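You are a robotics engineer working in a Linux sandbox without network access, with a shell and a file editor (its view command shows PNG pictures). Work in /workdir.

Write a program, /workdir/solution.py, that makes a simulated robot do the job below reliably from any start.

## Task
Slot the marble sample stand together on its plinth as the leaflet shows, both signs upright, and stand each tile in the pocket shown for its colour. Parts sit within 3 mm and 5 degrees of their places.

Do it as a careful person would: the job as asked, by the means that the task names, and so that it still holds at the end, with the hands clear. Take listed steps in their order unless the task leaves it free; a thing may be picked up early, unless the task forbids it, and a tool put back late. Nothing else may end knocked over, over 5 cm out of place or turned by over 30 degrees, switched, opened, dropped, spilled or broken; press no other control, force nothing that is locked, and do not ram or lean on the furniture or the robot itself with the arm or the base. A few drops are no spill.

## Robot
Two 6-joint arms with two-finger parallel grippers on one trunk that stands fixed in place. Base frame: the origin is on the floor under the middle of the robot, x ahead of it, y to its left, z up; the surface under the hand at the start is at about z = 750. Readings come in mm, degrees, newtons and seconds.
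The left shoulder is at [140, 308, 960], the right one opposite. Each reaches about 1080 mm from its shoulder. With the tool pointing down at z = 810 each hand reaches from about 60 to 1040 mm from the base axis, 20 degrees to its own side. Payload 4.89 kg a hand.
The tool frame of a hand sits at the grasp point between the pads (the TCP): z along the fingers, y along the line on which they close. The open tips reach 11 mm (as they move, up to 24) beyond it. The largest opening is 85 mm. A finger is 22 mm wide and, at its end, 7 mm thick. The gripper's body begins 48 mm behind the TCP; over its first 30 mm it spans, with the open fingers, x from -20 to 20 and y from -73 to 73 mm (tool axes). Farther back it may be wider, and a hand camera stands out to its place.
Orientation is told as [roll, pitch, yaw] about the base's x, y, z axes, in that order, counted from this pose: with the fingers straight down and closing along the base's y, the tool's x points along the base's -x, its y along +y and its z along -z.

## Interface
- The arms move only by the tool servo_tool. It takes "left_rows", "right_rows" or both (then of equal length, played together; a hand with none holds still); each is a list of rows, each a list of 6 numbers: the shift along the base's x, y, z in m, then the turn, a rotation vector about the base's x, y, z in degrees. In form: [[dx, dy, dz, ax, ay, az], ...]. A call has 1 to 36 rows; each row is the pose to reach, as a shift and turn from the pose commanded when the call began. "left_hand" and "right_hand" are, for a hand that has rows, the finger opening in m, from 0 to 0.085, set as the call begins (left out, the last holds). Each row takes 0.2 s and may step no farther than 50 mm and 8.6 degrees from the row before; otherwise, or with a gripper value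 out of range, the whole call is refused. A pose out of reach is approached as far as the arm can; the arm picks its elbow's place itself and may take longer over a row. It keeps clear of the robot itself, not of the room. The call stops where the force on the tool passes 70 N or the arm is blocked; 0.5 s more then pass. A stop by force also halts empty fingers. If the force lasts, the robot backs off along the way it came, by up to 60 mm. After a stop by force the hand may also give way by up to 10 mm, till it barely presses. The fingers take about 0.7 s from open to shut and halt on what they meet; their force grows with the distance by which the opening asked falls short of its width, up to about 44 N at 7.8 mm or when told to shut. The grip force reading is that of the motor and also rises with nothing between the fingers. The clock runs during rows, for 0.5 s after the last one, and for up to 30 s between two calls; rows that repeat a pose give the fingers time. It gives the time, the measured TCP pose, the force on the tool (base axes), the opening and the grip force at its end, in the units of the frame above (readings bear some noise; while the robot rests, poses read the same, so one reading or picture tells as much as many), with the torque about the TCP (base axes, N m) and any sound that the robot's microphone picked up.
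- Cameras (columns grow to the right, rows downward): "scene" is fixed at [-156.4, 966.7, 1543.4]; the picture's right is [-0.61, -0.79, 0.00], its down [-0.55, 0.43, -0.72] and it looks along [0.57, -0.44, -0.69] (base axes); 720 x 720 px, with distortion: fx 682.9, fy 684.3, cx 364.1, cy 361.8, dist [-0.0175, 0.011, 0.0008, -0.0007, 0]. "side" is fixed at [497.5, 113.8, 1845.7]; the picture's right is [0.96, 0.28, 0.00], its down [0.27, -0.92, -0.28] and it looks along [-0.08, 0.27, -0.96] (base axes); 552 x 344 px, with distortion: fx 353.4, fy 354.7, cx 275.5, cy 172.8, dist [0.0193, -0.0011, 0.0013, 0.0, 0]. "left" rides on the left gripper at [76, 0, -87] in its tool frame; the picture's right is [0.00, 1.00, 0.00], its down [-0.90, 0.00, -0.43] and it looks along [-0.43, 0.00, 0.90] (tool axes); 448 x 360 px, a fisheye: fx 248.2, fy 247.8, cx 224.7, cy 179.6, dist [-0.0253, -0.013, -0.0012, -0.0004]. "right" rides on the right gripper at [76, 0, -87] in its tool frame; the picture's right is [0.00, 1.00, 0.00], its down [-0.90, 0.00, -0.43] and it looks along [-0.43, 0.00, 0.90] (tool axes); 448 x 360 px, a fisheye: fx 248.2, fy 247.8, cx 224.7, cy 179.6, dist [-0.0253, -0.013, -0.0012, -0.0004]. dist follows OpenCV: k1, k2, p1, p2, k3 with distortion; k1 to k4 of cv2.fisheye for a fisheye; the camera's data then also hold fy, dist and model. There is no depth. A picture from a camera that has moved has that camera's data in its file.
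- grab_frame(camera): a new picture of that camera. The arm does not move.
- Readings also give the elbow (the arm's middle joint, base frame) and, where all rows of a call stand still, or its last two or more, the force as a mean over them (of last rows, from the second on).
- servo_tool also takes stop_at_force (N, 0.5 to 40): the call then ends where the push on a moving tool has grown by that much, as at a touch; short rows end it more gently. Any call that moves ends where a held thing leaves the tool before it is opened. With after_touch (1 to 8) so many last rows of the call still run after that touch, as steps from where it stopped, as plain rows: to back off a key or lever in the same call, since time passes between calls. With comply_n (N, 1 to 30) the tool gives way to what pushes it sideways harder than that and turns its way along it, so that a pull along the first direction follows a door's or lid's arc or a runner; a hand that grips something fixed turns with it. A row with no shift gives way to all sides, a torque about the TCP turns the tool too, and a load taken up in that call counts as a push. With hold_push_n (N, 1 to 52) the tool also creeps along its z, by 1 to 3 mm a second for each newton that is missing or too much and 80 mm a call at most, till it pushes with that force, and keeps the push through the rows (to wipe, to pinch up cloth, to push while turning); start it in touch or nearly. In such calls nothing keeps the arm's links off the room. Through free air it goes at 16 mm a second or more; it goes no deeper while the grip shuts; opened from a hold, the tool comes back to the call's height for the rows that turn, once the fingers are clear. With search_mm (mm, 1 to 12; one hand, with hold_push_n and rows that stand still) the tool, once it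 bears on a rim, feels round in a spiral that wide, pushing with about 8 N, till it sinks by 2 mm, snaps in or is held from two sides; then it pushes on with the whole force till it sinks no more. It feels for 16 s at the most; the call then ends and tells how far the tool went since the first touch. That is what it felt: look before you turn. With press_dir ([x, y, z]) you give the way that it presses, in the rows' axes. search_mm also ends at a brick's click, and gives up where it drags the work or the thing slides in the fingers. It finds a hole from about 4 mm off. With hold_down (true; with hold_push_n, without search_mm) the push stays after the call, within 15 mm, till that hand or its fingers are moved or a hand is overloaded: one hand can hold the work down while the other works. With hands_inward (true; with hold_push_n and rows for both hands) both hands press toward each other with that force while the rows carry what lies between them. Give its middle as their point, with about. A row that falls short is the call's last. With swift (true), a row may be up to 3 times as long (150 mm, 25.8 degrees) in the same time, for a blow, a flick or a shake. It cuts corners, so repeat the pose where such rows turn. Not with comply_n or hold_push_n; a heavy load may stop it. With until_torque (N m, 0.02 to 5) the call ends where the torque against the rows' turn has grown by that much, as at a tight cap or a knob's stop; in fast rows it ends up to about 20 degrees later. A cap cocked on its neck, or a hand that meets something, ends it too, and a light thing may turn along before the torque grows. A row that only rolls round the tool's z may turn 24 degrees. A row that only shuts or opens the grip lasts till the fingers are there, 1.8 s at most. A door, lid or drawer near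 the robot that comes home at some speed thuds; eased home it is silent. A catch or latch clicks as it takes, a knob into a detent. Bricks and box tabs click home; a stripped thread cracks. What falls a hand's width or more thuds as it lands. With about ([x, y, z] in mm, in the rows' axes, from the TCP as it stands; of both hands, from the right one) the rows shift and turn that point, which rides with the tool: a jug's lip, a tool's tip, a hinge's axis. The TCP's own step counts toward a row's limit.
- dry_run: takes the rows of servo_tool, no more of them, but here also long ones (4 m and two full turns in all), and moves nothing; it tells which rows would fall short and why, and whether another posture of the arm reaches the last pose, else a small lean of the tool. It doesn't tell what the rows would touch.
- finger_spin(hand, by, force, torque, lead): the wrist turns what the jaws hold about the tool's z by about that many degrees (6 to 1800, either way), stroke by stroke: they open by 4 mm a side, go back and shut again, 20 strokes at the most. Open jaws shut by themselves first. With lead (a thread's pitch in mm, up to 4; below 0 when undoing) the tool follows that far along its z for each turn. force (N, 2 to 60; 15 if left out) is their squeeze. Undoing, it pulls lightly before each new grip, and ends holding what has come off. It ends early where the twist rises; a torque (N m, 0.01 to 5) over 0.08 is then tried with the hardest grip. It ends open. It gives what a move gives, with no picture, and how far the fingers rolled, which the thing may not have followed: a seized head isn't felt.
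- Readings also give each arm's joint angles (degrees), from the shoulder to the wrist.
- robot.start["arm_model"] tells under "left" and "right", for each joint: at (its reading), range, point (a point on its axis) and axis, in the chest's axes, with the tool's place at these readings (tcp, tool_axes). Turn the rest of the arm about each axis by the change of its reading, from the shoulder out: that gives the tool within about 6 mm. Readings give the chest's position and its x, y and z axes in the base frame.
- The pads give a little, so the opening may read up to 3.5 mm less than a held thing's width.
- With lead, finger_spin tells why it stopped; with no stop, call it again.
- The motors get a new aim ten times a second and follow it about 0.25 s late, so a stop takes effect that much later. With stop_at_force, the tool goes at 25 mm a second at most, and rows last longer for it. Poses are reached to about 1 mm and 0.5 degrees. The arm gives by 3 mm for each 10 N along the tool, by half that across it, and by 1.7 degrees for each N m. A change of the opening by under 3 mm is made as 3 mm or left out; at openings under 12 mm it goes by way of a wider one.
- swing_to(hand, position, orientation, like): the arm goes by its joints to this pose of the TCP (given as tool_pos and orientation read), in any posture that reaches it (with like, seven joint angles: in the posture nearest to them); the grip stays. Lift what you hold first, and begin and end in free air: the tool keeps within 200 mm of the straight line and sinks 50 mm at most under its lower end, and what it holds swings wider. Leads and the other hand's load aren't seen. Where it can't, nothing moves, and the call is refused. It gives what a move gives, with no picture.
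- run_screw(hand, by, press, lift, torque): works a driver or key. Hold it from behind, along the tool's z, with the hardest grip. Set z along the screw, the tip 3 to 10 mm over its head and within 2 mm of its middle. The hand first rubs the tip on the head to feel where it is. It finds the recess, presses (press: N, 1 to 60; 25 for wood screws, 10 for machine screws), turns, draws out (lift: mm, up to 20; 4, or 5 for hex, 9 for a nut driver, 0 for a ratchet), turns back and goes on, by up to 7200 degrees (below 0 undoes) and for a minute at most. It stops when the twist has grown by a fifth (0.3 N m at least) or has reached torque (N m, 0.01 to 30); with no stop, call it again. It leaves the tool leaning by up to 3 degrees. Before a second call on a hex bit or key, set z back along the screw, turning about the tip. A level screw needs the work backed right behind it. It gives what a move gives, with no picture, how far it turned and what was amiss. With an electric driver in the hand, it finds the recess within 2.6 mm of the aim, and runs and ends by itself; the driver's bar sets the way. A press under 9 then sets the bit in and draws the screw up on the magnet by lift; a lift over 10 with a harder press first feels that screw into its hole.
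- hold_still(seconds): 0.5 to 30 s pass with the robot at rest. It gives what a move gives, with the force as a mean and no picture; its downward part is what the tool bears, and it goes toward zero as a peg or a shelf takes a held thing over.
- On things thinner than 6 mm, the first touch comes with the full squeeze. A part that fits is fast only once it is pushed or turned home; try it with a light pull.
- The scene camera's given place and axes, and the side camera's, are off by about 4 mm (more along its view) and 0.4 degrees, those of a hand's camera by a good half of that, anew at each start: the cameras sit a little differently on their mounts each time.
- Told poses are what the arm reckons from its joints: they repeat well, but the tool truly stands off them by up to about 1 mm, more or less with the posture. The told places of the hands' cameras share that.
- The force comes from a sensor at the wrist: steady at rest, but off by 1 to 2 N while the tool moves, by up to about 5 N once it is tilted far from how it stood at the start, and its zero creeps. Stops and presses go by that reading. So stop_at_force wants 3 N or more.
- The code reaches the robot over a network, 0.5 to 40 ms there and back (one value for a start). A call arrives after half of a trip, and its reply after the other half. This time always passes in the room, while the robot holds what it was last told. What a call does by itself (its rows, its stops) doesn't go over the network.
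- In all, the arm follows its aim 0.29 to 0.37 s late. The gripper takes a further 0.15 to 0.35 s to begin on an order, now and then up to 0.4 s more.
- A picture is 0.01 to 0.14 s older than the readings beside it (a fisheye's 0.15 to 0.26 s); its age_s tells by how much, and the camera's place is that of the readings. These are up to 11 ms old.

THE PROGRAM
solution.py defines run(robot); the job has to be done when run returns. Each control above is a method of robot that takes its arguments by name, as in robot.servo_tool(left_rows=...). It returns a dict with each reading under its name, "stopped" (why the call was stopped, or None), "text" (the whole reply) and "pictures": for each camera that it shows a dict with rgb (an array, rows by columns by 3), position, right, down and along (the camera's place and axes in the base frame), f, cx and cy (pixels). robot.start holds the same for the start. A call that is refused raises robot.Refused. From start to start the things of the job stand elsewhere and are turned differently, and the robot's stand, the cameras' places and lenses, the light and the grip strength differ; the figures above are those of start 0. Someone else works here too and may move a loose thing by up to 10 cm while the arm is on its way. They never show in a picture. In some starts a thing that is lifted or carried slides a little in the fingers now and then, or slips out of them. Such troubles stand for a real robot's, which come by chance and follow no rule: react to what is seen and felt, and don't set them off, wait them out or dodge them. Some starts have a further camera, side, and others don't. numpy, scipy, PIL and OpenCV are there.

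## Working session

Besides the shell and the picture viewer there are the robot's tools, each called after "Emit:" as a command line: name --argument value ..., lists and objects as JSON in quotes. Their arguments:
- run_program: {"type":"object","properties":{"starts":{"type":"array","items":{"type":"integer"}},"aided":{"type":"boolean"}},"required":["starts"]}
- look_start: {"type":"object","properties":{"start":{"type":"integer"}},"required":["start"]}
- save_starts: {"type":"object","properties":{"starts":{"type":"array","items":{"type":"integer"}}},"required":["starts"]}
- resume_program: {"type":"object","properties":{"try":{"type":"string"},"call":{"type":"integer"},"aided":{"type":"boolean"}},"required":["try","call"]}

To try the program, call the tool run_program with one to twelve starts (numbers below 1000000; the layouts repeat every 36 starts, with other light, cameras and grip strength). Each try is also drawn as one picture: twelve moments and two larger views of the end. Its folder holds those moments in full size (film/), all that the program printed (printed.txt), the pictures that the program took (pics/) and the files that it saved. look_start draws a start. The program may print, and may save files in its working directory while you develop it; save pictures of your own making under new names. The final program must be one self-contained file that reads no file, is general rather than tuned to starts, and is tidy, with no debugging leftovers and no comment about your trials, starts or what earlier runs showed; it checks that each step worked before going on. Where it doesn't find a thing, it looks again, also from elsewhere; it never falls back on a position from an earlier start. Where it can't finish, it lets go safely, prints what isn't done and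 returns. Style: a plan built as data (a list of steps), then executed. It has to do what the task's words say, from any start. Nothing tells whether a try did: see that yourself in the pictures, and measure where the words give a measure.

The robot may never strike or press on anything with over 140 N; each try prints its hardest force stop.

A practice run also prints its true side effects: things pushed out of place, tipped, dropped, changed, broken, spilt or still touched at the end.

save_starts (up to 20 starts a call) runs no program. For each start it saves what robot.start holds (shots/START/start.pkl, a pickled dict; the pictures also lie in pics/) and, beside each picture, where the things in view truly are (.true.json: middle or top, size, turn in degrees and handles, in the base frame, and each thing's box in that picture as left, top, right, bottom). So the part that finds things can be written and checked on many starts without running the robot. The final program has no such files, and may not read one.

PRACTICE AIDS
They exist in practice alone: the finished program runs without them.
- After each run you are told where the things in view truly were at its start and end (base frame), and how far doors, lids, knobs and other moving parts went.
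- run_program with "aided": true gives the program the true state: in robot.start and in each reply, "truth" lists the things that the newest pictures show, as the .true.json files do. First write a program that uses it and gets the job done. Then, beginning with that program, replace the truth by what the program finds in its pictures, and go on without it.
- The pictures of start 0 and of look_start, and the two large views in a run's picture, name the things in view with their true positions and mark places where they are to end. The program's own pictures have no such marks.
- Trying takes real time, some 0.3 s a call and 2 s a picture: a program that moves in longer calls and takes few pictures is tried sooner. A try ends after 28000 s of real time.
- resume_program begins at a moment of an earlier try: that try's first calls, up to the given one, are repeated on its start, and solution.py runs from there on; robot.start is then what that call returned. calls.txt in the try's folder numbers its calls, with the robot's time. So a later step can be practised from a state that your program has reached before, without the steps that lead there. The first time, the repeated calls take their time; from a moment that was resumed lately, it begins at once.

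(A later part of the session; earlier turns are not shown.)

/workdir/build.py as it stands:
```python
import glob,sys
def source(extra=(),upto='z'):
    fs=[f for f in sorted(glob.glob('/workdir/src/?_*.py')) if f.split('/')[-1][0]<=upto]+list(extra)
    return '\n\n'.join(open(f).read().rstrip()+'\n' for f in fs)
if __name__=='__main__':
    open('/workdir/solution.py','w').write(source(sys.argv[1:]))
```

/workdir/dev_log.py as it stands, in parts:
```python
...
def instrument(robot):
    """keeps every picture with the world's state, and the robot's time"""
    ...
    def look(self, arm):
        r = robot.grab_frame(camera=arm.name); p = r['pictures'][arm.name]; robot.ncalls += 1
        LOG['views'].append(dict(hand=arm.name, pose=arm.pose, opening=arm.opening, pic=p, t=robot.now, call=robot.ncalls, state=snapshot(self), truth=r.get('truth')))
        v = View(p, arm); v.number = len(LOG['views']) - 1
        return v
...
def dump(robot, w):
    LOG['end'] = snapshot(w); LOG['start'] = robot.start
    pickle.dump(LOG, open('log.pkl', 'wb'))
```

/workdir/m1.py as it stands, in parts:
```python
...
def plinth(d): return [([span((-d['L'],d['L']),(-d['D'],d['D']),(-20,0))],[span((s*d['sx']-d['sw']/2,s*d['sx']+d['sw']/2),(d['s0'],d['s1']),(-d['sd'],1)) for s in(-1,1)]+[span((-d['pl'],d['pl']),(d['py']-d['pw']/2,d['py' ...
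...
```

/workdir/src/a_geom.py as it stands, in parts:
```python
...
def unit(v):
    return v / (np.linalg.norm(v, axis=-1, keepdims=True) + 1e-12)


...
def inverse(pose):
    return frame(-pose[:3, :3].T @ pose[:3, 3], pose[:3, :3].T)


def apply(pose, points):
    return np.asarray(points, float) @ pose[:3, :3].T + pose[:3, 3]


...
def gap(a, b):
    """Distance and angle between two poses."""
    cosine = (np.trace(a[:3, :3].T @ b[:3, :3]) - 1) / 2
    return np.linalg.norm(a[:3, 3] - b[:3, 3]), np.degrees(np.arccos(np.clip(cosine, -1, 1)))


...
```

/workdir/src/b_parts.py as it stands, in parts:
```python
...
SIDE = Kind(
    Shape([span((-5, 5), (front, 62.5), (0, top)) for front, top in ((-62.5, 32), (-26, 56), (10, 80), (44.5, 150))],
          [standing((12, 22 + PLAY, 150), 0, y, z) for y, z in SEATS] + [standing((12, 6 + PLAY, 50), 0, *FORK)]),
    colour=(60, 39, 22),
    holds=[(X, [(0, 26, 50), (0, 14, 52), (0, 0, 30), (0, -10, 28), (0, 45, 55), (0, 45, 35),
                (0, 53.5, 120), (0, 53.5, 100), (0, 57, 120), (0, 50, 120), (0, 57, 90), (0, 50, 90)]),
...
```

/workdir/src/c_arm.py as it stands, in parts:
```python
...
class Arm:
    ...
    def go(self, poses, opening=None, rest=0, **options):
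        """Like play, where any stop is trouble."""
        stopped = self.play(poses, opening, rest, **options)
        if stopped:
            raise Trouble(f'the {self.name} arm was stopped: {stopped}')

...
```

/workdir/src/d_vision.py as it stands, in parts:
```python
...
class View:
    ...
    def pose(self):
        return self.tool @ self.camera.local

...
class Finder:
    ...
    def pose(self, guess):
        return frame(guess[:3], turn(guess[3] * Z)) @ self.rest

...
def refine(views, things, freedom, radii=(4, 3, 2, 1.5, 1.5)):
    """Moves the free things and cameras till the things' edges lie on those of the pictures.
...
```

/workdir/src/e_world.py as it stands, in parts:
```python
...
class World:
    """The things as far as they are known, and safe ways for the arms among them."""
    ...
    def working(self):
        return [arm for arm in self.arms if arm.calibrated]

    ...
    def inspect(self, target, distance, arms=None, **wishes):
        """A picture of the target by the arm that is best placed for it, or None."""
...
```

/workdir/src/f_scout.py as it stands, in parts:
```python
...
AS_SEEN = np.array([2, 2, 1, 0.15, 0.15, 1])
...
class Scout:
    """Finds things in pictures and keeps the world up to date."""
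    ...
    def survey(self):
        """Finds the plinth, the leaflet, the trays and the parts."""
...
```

View /workdir/v/a.png

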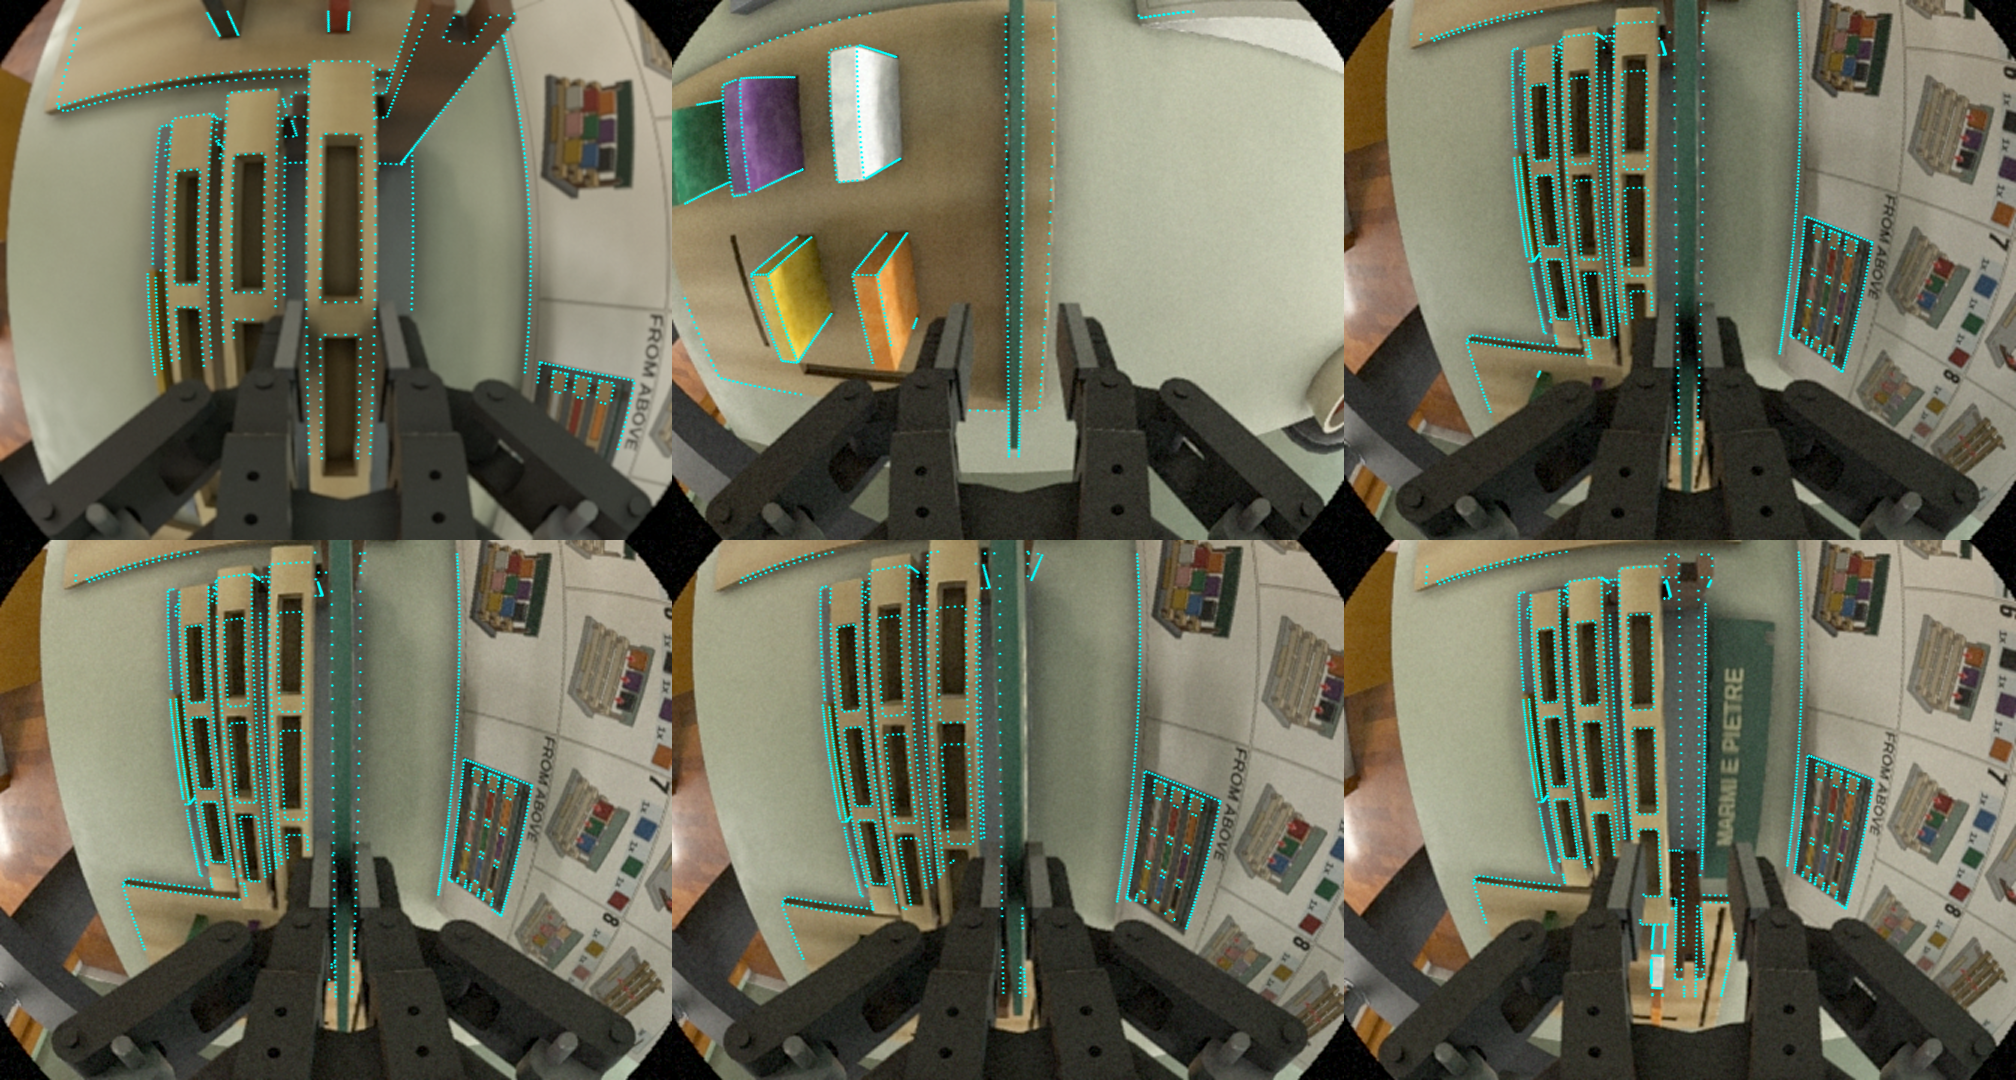

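```bash
cd /workdir; cat > dev_x.py <<'E'
def run(robot):
    instrument(robot); w = World(robot); s = Scout(w); np.set_printoptions(precision=2, suppress=True)
    try:
        s.survey(); arm = w.working[0]; c = w.plinth.centre
        for roll in (100, -100, 60):
            v = w.inspect(c, 230, roll=roll); poses = []
            for k in range(4):
                w.plinth.local = w.plinth.local.copy(); refine([v], w.things, {w.plinth: AS_SEEN}); poses.append((arm.pose, inverse(v.pose) @ w.plinth.pose))
                arm.go([]); v = w.look(arm)
            print([(np.round(gap(p[0], poses[-1][0]), 2).tolist(), np.round(gap(p[1], poses[-1][1]), 2).tolist()) for p in poses[:3]])
        side = min((p for p in w.parts if p.kind is SIDE), key=lambda p: np.linalg.norm(p.centre - arm.base)); plate, header = w.parts[:2]
        for p, spot, axis in ((side, (0, 53, 135), X), (plate, (0, 0, 18), Y), (header, (90, 0, 20), Y)):
            for sign in (-1, 1):
                v = w.inspect(apply(p.pose, spot), 170 if p is side else 200, sight=unit(sign * p.pose[:3, :3] @ axis - 0.6 * Z)); print(p.name, v and v.number)
    finally: dump(robot, w)
E
python build.py dev_log.py dev_x.py
```

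```text
(no output)
```

Emit:
run_program --starts '[17]'

```text
start 17: the program ran to its end; ended at 126 s after 72 calls; force stops 0; side effects: none; picture: runs/013_start17/film.png
truly, at the start (base frame, mm): slate plinth middle [508.0, 505.0, 760.0], turned -86.0 degrees; stepped side middle [538.0, 888.0, 829.0], turned -91.0 degrees; stepped side middle [509.0, 99.0, 829.0], turned -91.0 degrees; sample rail middle [357.0, 790.0, 774.0], turned -91.0 degrees; white marble tile middle [548.0, 273.0, 784.0], turned -91.0 degrees; pink marble tile middle [483.0, 808.0, 784.0], turned -91.0 degrees; yellow marble tile middle [486.0, 180.0, 784.0], turned -91.0 degrees; sample rail middle [414.0, 789.0, 774.0], turned -91.0 degrees; red marble tile middle [552.0, 713.0, 784.0], turned -91.0 degrees; green marble tile middle [428.0, 276.0, 784.0], turned -91.0 degrees; blue marble tile middle [553.0, 808.0, 784.0], turned -91.0 degrees; sample rail middle [376.0, 277.0, 774.0], turned 96.0 degrees; orange marble tile middle [546.0, 178.0, 784.0], turned -91.0 degrees; purple marble tile middle [488.0, 275.0, 784.0], turned -91.0 degrees; black marble tile middle [482.0, 713.0, 784.0], turned -91.0 degrees; header sign middle [611.0, 197.0, 779.0], turned -91.0 degrees
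truly, at the end (base frame, mm): slate plinth middle [508.0, 505.0, 760.0], turned -86.0 degrees; stepped side middle [538.0, 888.0, 829.0], turned -91.0 degrees; stepped side middle [509.0, 99.0, 829.0], turned -91.0 degrees; sample rail middle [357.0, 790.0, 774.0], turned -91.0 degrees; white marble tile middle [548.0, 273.0, 784.0], turned -91.0 degrees; pink marble tile middle [483.0, 808.0, 784.0], turned -91.0 degrees; yellow marble tile middle [486.0, 180.0, 784.0], turned -91.0 degrees; sample rail middle [414.0, 789.0, 774.0], turned -91.0 degrees; red marble tile middle [552.0, 713.0, 784.0], turned -91.0 degrees; green marble tile middle [428.0, 276.0, 784.0], turned -91.0 degrees; blue marble tile middle [553.0, 808.0, 784.0], turned -91.0 degrees; sample rail middle [376.0, 277.0, 774.0], turned 96.0 degrees; orange marble tile middle [546.0, 178.0, 784.0], turned -91.0 degrees; purple marble tile middle [488.0, 275.0, 784.0], turned -91.0 degrees; black marble tile middle [482.0, 713.0, 784.0], turned -91.0 degrees; header sign middle [611.0, 197.0, 779.0], turned -91.0 degrees
[([0.14, 0.0], [0.13, 0.05]), ([0.0, 0.0], [0.05, 0.03]), ([0.0, 0.0], [0.02, 0.01])]
[([0.1, 0.0], [0.09, 0.03]), ([0.0, 0.0], [0.04, 0.03]), ([0.0, 0.0], [0.03, 0.01])]
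[([0.14, 0.0], [0.1, 0.13]), ([0.0, 0.0], [0.07, 0.09]), ([0.0, 0.0], [0.02, 0.04])]
side 23
side 24
brass plate 25
brass plate 26
header sign 27
header sign 28
```

```bash
cd /workdir && ls && wc -l src/*.py && cat src/a_geom.py src/b_parts.py
```

```text
_a.py
_b.py
_c.py
_m.py
base.py
build.py
dev_log.py
dev_run.py
dev_survey.py
dev_x.py
ed.py
env.sh
lib.py
m1.pkl
m1.py
m2.py
m3.py
m4.py
m5.py
m6.py
meas.py
mock.py
nt.sh
ov.py
pics
planes.py
runs
shots
show.py
solution.py
src
start0
t1.py
tr.py
v
  208 src/a_geom.py
  158 src/b_parts.py
  169 src/c_arm.py
  363 src/d_vision.py
  136 src/e_world.py
  248 src/f_scout.py
  166 src/g_grips.py
   38 src/h_plan.py
  176 src/i_work.py
 1662 total
import copy
import itertools
from dataclasses import dataclass
from functools import cache, cached_property

import cv2
import numpy as np
from scipy.optimize import least_squares, linear_sum_assignment
from scipy.spatial import cKDTree
from scipy.spatial.transform import Rotation

# ---------------------------------------------------------------- geometry (mm, degrees)

X, Y, Z = np.eye(3)


def unit(v):
    return v / (np.linalg.norm(v, axis=-1, keepdims=True) + 1e-12)


def dot(a, b):
    return np.einsum('...i,...i->...', a, b)


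def angle_between(a, b):
    return np.degrees(np.arccos(np.clip(dot(a, b), -1, 1)))


def turn(vector):
    """Rotation matrix of a rotation vector, or of many."""
    return Rotation.from_rotvec(np.array(vector, float), degrees=True).as_matrix()


def turn_of(matrix):
    """Rotation vector of a rotation matrix."""
    return Rotation.from_matrix(matrix[:3, :3]).as_rotvec(degrees=True)


def frame(position=(0, 0, 0), rotation=np.eye(3)):
    pose = np.zeros(np.broadcast_shapes(np.shape(position)[:-1], rotation.shape[:-2]) + (4, 4))
    pose[..., :3, :3], pose[..., :3, 3], pose[..., 3, 3] = rotation, position, 1
    return pose


def inverse(pose):
    return frame(-pose[:3, :3].T @ pose[:3, 3], pose[:3, :3].T)


def apply(pose, points):
    return np.asarray(points, float) @ pose[:3, :3].T + pose[:3, 3]


def shifted(pose, shift):
    return frame(pose[..., :3, 3] + shift, pose[..., :3, :3])


def gap(a, b):
    """Distance and angle between two poses."""
    cosine = (np.trace(a[:3, :3].T @ b[:3, :3]) - 1) / 2
    return np.linalg.norm(a[:3, 3] - b[:3, 3]), np.degrees(np.arccos(np.clip(cosine, -1, 1)))


def blend(a, b, share):
    return frame(a[:3, 3] + share * (b[:3, 3] - a[:3, 3]),
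                 turn(share * turn_of(b[:3, :3] @ a[:3, :3].T)) @ a[:3, :3])


def nudged(pose, points, shifts):
    """The pose after two points on either side of its origin are shifted a little, all in its own axes."""
    axis = points[1] - points[0]
    return pose @ frame(shifts.mean(axis=0), turn(np.degrees(np.cross(axis, shifts[1] - shifts[0])) / dot(axis, axis)))


def box(size, centre=(0, 0, 0)):
    return np.array([np.subtract(centre, np.divide(size, 2)), np.add(centre, np.divide(size, 2))])


def span(x, y, z):
    return np.array([x, y, z], float).T


class Shape:
    """A solid made of boxes with box-shaped cuts, sampled along its edges and faces."""

    def __init__(self, solids, cuts=(), step=3.0):
        every, self.step = np.array([*solids, *cuts]), step
        self.bounds = np.array([np.min(solids, axis=(0, 1)), np.max(solids, axis=(0, 1))])
        self.centre = self.bounds.mean(axis=0)
        self.size = self.bounds[1] - self.bounds[0]
        self.corners = np.array(list(itertools.product(*self.bounds.T)))
        self.grid = [np.unique(np.clip(every[:, :, k], *self.bounds[:, k]).round(4)) for k in range(3)]
        middles = np.stack(np.meshgrid(*[(g[1:] + g[:-1]) / 2 for g in self.grid], indexing='ij'), axis=-1)
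        inside = ((middles[..., None, :] > every[:, 0]) & (middles[..., None, :] < every[:, 1])).all(axis=-1)
        self.cells = inside[..., :len(solids)].any(axis=-1) & ~inside[..., len(solids):].any(axis=-1)
        self.boxes = self._merge_cells()
        self.points, self.tangents, self.normals = self._sample_edges(step)
        self.skin, self.skin_normals = self._sample_faces(2 * step)

    def _merge_cells(self):
        left, boxes = self.cells.copy(), []
        while left.any():
            low = np.argwhere(left)[0]
            high = low + 1
            for k in np.argsort(self.size):
                while high[k] < left.shape[k] and self.cells[tuple(map(slice, low, high + np.eye(3, dtype=int)[k]))].all():
                    high[k] += 1
            left[tuple(map(slice, low, high))] = False
            boxes.append([[g[i] for g, i in zip(self.grid, end)] for end in (low, high)])
        return np.array(boxes)

    def _sample_edges(self, step):
        points, tangents, normals, axes = [], [], [], np.eye(3)
        for k in range(3):
            i, j = (k + 1) % 3, (k + 2) % 3
            cells = np.pad(self.cells.transpose(i, j, k), ((1, 1), (1, 1), (0, 0)))
            for a, b in np.ndindex(len(self.grid[i]), len(self.grid[j])):
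                around = cells[a:a + 2, b:b + 2].reshape(4, -1)
                start = 0
                for filled, run in itertools.groupby(map(tuple, around.T)):
                    end = start + len(list(run))
                    if sum(filled) == 1:
                        low, high = self.grid[k][start], self.grid[k][end]
                        count = max(1, round((high - low) / step))
                        corner = filled.index(True)
                        for along in low + (np.arange(count) + 0.5) * (high - low) / count:
                            points.append(self.grid[i][a] * axes[i] + self.grid[j][b] * axes[j] + along * axes[k])
                            tangents.append(axes[k])
                            normals.append([axes[i] * (1 - 2 * (corner // 2)), axes[j] * (1 - 2 * (corner % 2))])
                    start = end
        return np.array(points), np.array(tangents), np.array(normals)

    def _sample_faces(self, step):
        points, normals = [], []
        counts = np.maximum(1, np.round(self.size / step)).astype(int)
        lines = [low + (np.arange(n) + 0.5) * size / n for low, size, n in zip(self.bounds[0], self.size, counts)]
        for k, sign in itertools.product(range(3), (-1, 1)):
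            sheet = np.stack(np.meshgrid(*lines[:k], self.grid[k], *lines[k + 1:]), axis=-1).reshape(-1, 3)
            normal = sign * np.eye(3)[k]
            sheet = sheet[self.contains(sheet - 0.01 * normal) & ~self.contains(sheet + 0.01 * normal)]
            points.append(sheet)
            normals.append(np.tile(normal, (len(sheet), 1)))
        return np.vstack(points), np.vstack(normals)

    def contains(self, points):
        return ((points[:, None] >= self.boxes[:, 0]) & (points[:, None] <= self.boxes[:, 1])).all(axis=2).any(axis=1)


def blocks(boxes, pose=np.eye(4), margin=0.0):
    """Oriented boxes, each as its middle, its three axes and its half sizes."""
    boxes = np.asarray(boxes, float)
    axes = np.broadcast_to(pose[:3, :3].T, (len(boxes), 3, 3))
    return np.concatenate([apply(pose, boxes.mean(axis=1))[:, None], axes,
                           (boxes[:, 1:] - boxes[:, :1]) / 2 + margin], axis=1)


def beam(start, end, width, height, across):
    """An oriented box along a line, or many."""
    start, end, across = np.broadcast_arrays(start, end, across)
    along, length = unit(end - start), np.linalg.norm(end - start, axis=-1)
    half = np.stack(np.broadcast_arrays(length, width, height), axis=-1) / 2
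    return np.stack([(start + end) / 2, along, across, np.cross(along, across), half], axis=-2)


def moved(solids, poses):
    """The oriented boxes taken to a pose, or to each of many."""
    turned = solids[..., :4, :] @ np.swapaxes(poses[..., None, :3, :3], -1, -2)
    turned[..., 0, :] += poses[..., None, :3, 3]
    return np.concatenate([turned, np.broadcast_to(solids[..., 4:, :], turned[..., :1, :].shape)], axis=-2)


def extents(solids):
    return (np.abs(solids[..., 1:4, :]) * solids[..., 4, :, None]).sum(axis=-2)


def clearance(moving, fixed, sweep=(0, 0, 0), limit=10.0):
    """For each set of moving boxes, the least room (up to limit) from the fixed ones while it shifts by sweep."""
    shape, count = moving.shape[:-3], moving.shape[-3]
    sweep = np.repeat(np.broadcast_to(sweep, shape + (3,)).reshape(-1, 3), count, axis=0)
    moving = moving.reshape(-1, 5, 3)
    middles, reach, sizes = moving[:, 0] + sweep / 2, extents(moving) + np.abs(sweep) / 2 + limit, extents(fixed)
    near = np.ones((len(moving), len(fixed)), bool)
    for k in range(3):
        near &= np.abs(fixed[:, 0, k] - middles[:, k, None]) < reach[:, k, None] + sizes[:, k]
    i, j = np.nonzero(near)

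    def room(axes):
        spare = np.abs(axes @ (fixed[j, 0] - middles[i])[..., None]) - np.abs(axes @ sweep[i, :, None]) / 2
        for solids in (moving[i], fixed[j]):
            spare -= np.abs(axes @ solids[:, 1:4].transpose(0, 2, 1)) @ solids[:, 4, :, None]
        lengths = np.sqrt(dot(axes, axes))
        return np.where(lengths > 1e-3, spare[..., 0] / (lengths + 1e-9), -np.inf).max(axis=1)

    rooms = room(np.hstack([moving[i, 1:4], fixed[j, 1:4]]))
    i, j, rooms = i[rooms < limit], j[rooms < limit], rooms[rooms < limit]
    way = unit(sweep[i, None])
    crossed = np.cross(np.hstack([moving[i, 1:4], way])[:, :, None], np.hstack([fixed[j, 1:4], way])[:, None])
    least = np.full(len(moving) // count, float(limit))
    np.minimum.at(least, i // count, np.maximum(rooms, room(crossed.reshape(-1, 16, 3))))
    return least.reshape(shape)


def hidden(solids, eye, points):
    """Which of the points the oriented boxes hide from the eye."""
    axes, sizes = solids[:, 1:4].transpose(1, 0, 2), solids[:, 4].T[..., None] - 0.02
    scale = 1 / (np.float32(axes) @ np.float32(points - eye).T + 1e-9)
    middle, half = np.float32(dot(axes, solids[:, 0] - eye))[..., None] * scale, np.float32(sizes) * np.abs(scale)
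    enter, leave = (middle - half).max(axis=0), (middle + half).min(axis=0)
    return ((enter < leave) & (leave > 0) & (enter < 0.998)).any(axis=0)
# ---------------------------------------------------------------- the kit
# Every part has its origin in the middle of its foot: x to the right, y to the back, z up.

TABLE_Z = 750.0
PLAY = 1.2
PLINTH_TOP, SIDE_SLOT, PLATE_SLOT, POCKET, NOTCH = 20.0, 12.0, 10.0, 15.0, 8.0
TRAY_TOP, TRAY_SLOT = 12.0, 8.0
SIDE_X, SIDE_Y, PLATE_Y = 108.0, 5.75, -64.75
SEATS = [(-44.0, 24.0), (-8.0, 48.0), (28.0, 72.0)]
FORK = (53.5, 136.0)
POCKETS_X = (-66.0, 0.0, 66.0)
CHART_SCALE, LEAFLET_LEAN, LEAFLET_FOOT = 0.465, 60.0, 8.0


def standing(size, x=0.0, y=0.0, z=0.0):
    return box(size, (x, y, z + size[2] / 2))


def notches():
    return [standing((10 + PLAY, 30, NOTCH), x) for x in (-SIDE_X, SIDE_X)]


def leaflet_shape():
    """The sheet, with its view from above as a flat relief whose middle is the origin."""
    rows = [y + SIDE_Y for y, _ in SEATS]
    chart = [standing((260, 146.5, 0.4))] + [standing((244, 22, 0.8), 0, y) for y in rows]
    tiles = [standing((55, 13, 1), x, y, 0.4) for y in rows for x in POCKETS_X]
    return Shape([span((-314, 106), (-45, 252), (-0.5, 0)), *CHART_SCALE * np.array(chart)], CHART_SCALE * np.array(tiles))


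@dataclass(eq=False)
class Kind:
    """What is known of a part: its shape, colour, half turns that leave it the same, and where to hold it."""
    shape: Shape
    colour: tuple
    flips: tuple = ()
    holds: tuple = ()
    stance: tuple = (0, 0, 0)

    @cached_property
    def symmetries(self):
        middle = frame(self.shape.centre)
        return [np.eye(4)] + [middle @ frame(rotation=turn(180 * axis)) @ inverse(middle) for axis in self.flips]

    @cached_property
    def attitudes(self):
        """The part's poses on a level surface at the origin, the upright one first."""
        rotations = turn([self.stance, 90 * X, -90 * X, 180 * X, 90 * Y, -90 * Y])
        return [frame((*-(r @ self.shape.centre)[:2], -(self.shape.corners @ r[2]).min()), r) for r in rotations]

    @cached_property
    def rests(self):
        """The attitudes that look different from each other."""
        poses = []
        for pose in self.attitudes:
            if not any(np.allclose((pose @ symmetry)[2, :3], p[2, :3]) for symmetry in self.symmetries for p in poses):
                poses.append(pose)
        return poses

    @cached_property
    def pivot(self):
        """The centre of mass."""
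        boxes = self.shape.boxes
        return np.average(boxes.mean(axis=1), axis=0, weights=np.prod(boxes[:, 1] - boxes[:, 0], axis=1))

    @cached_property
    def stands(self):
        """The attitudes in which the part stands by itself, each with the lean that would tip it."""
        found = []
        for pose in self.attitudes:
            points, middle = apply(pose, self.shape.points), apply(pose, self.pivot)
            foot = points[points[:, 2] < 0.01, :2] - middle[:2]
            found.append((pose, np.degrees(np.arctan2(min(*foot.max(axis=0), *-foot.min(axis=0)), middle[2]))))
        return [(pose, tipping) for pose, tipping in found if tipping > 3]


PLINTH = Kind(
    Shape([standing((260, 146.5, PLINTH_TOP))],
          [standing((10 + PLAY, 125 + PLAY, SIDE_SLOT), x, SIDE_Y, PLINTH_TOP - SIDE_SLOT) for x in (-SIDE_X, SIDE_X)]
          + [standing((90 + PLAY, 5 + PLAY, PLATE_SLOT), 0, PLATE_Y, PLINTH_TOP - PLATE_SLOT)]),
    colour=(86, 92, 87))
PLATE = Kind(
    Shape([standing((90, 5, 26))], step=2), colour=(100, 74, 22), flips=(Z,),
    holds=[(Y, [(x, 0, z) for x in (-30, -15, 0, 15, 30) for z in (9, 13, 17)]),
           (Z, [(x, y, 13) for x in (-25, 0, 25) for y in (-8, -2, 2, 8)])])
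SIDE = Kind(
    Shape([span((-5, 5), (front, 62.5), (0, top)) for front, top in ((-62.5, 32), (-26, 56), (10, 80), (44.5, 150))],
          [standing((12, 22 + PLAY, 150), 0, y, z) for y, z in SEATS] + [standing((12, 6 + PLAY, 50), 0, *FORK)]),
    colour=(60, 39, 22),
    holds=[(X, [(0, 26, 50), (0, 14, 52), (0, 0, 30), (0, -10, 28), (0, 45, 55), (0, 45, 35),
                (0, 53.5, 120), (0, 53.5, 100), (0, 57, 120), (0, 50, 120), (0, 57, 90), (0, 50, 90)]),
           (Y, [(x, 53.5, z) for x in (-3, 3, -8, 8) for z in (95, 120)])])
RAIL = Kind(
    Shape([standing((244, 22, 25))],
          [standing((54 + PLAY, 12 + PLAY, POCKET), x, 0, 25 - POCKET) for x in POCKETS_X] + notches()),
    colour=(140, 118, 74), flips=(Z,),
    holds=[(Y, [(x, 0, z) for x in (-85, -60, -30, 0, 30, 60, 85) for z in (8, 12.5, 17)]),
           (Z, [(x, y, 12.5) for x in (-60, -33, 33, 60) for y in (-3, 0, 3)])])
HEADER = Kind(
    Shape([standing((244, 6, 50))], notches()), colour=(36, 46, 30), flips=(Z,),
    holds=[(Y, [(x, 0, z) for x in (-85, -60, -35, 0, 35, 60, 85) for z in (18, 25, 32)]),
           (Z, [(x, y, 25) for x in (-60, -30, 30, 60) for y in (-8, -2, 2, 8)])])
TILE_SHAPE = Shape([standing((54, 12, 60))], step=2)
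TILE_HOLDS = [(X, [(0, y, z) for y in (-3, 0, 3) for z in (12, 15, 24, 30, 36, 45, 48)]),
              (Y, [(0, 0, z) for z in (20, 30, 40)])]
TILES = {name: Kind(TILE_SHAPE, colour, (X, Y, Z), TILE_HOLDS) for name, colour in {
    'white': (160, 145, 122), 'pink': (175, 125, 110), 'yellow': (165, 132, 36),
    'red': (112, 40, 26), 'green': (46, 90, 56), 'blue': (54, 74, 105),
    'orange': (150, 80, 25), 'purple': (82, 56, 86), 'black': (42, 41, 33)}.items()}
TRAYS = [Kind(Shape([standing((260, depth, TRAY_TOP))], step=6), colour=(125, 97, 55), flips=(Z,)) for depth in (298, 282)]
LEAFLET = Kind(leaflet_shape(), colour=(150, 132, 108), stance=LEAFLET_LEAN * X)


@dataclass(eq=False)
class Thing:
    """A body with its pose, told from its parent: the plinth, a hand, or nothing for the base frame."""
    name: str
    kind: Kind = None
    local: np.ndarray = None
    parent: object = None
    shown: np.ndarray = None
    last_seen: np.ndarray = None

    @property
    def known(self):
        return self.local is not None and getattr(self.parent, 'known', True)

    @property
    def pose(self):
        return self.local if self.parent is None else self.parent.pose @ self.local

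    @property
    def centre(self):
        return apply(self.pose, self.kind.shape.centre)

    @property
    def heights(self):
        return apply(self.pose, self.kind.shape.corners)[:, 2]

    @property
    def solids(self):
        return blocks(self.kind.shape.boxes, self.pose)

    @property
    def floor(self):
        """The height below which a loose part may be hidden in a slot of its tray."""
        sunk = self.kind.holds and self.parent is None and np.ptp(self.heights) > 2 * TRAY_SLOT
        return self.heights.min() + TRAY_SLOT + 1 if sunk else 0.0

    def near(self, other, distance):
        sizes = sum(np.linalg.norm(thing.kind.shape.size) for thing in (self, other))
        return np.linalg.norm(self.centre - other.centre) < distance + sizes / 2

    def put(self, pose, parent=None):
        self.parent, self.local = parent, pose if parent is None else inverse(parent.pose) @ pose

    def forget(self):
        self.last_seen, self.local, self.parent = self.centre, None, None
```

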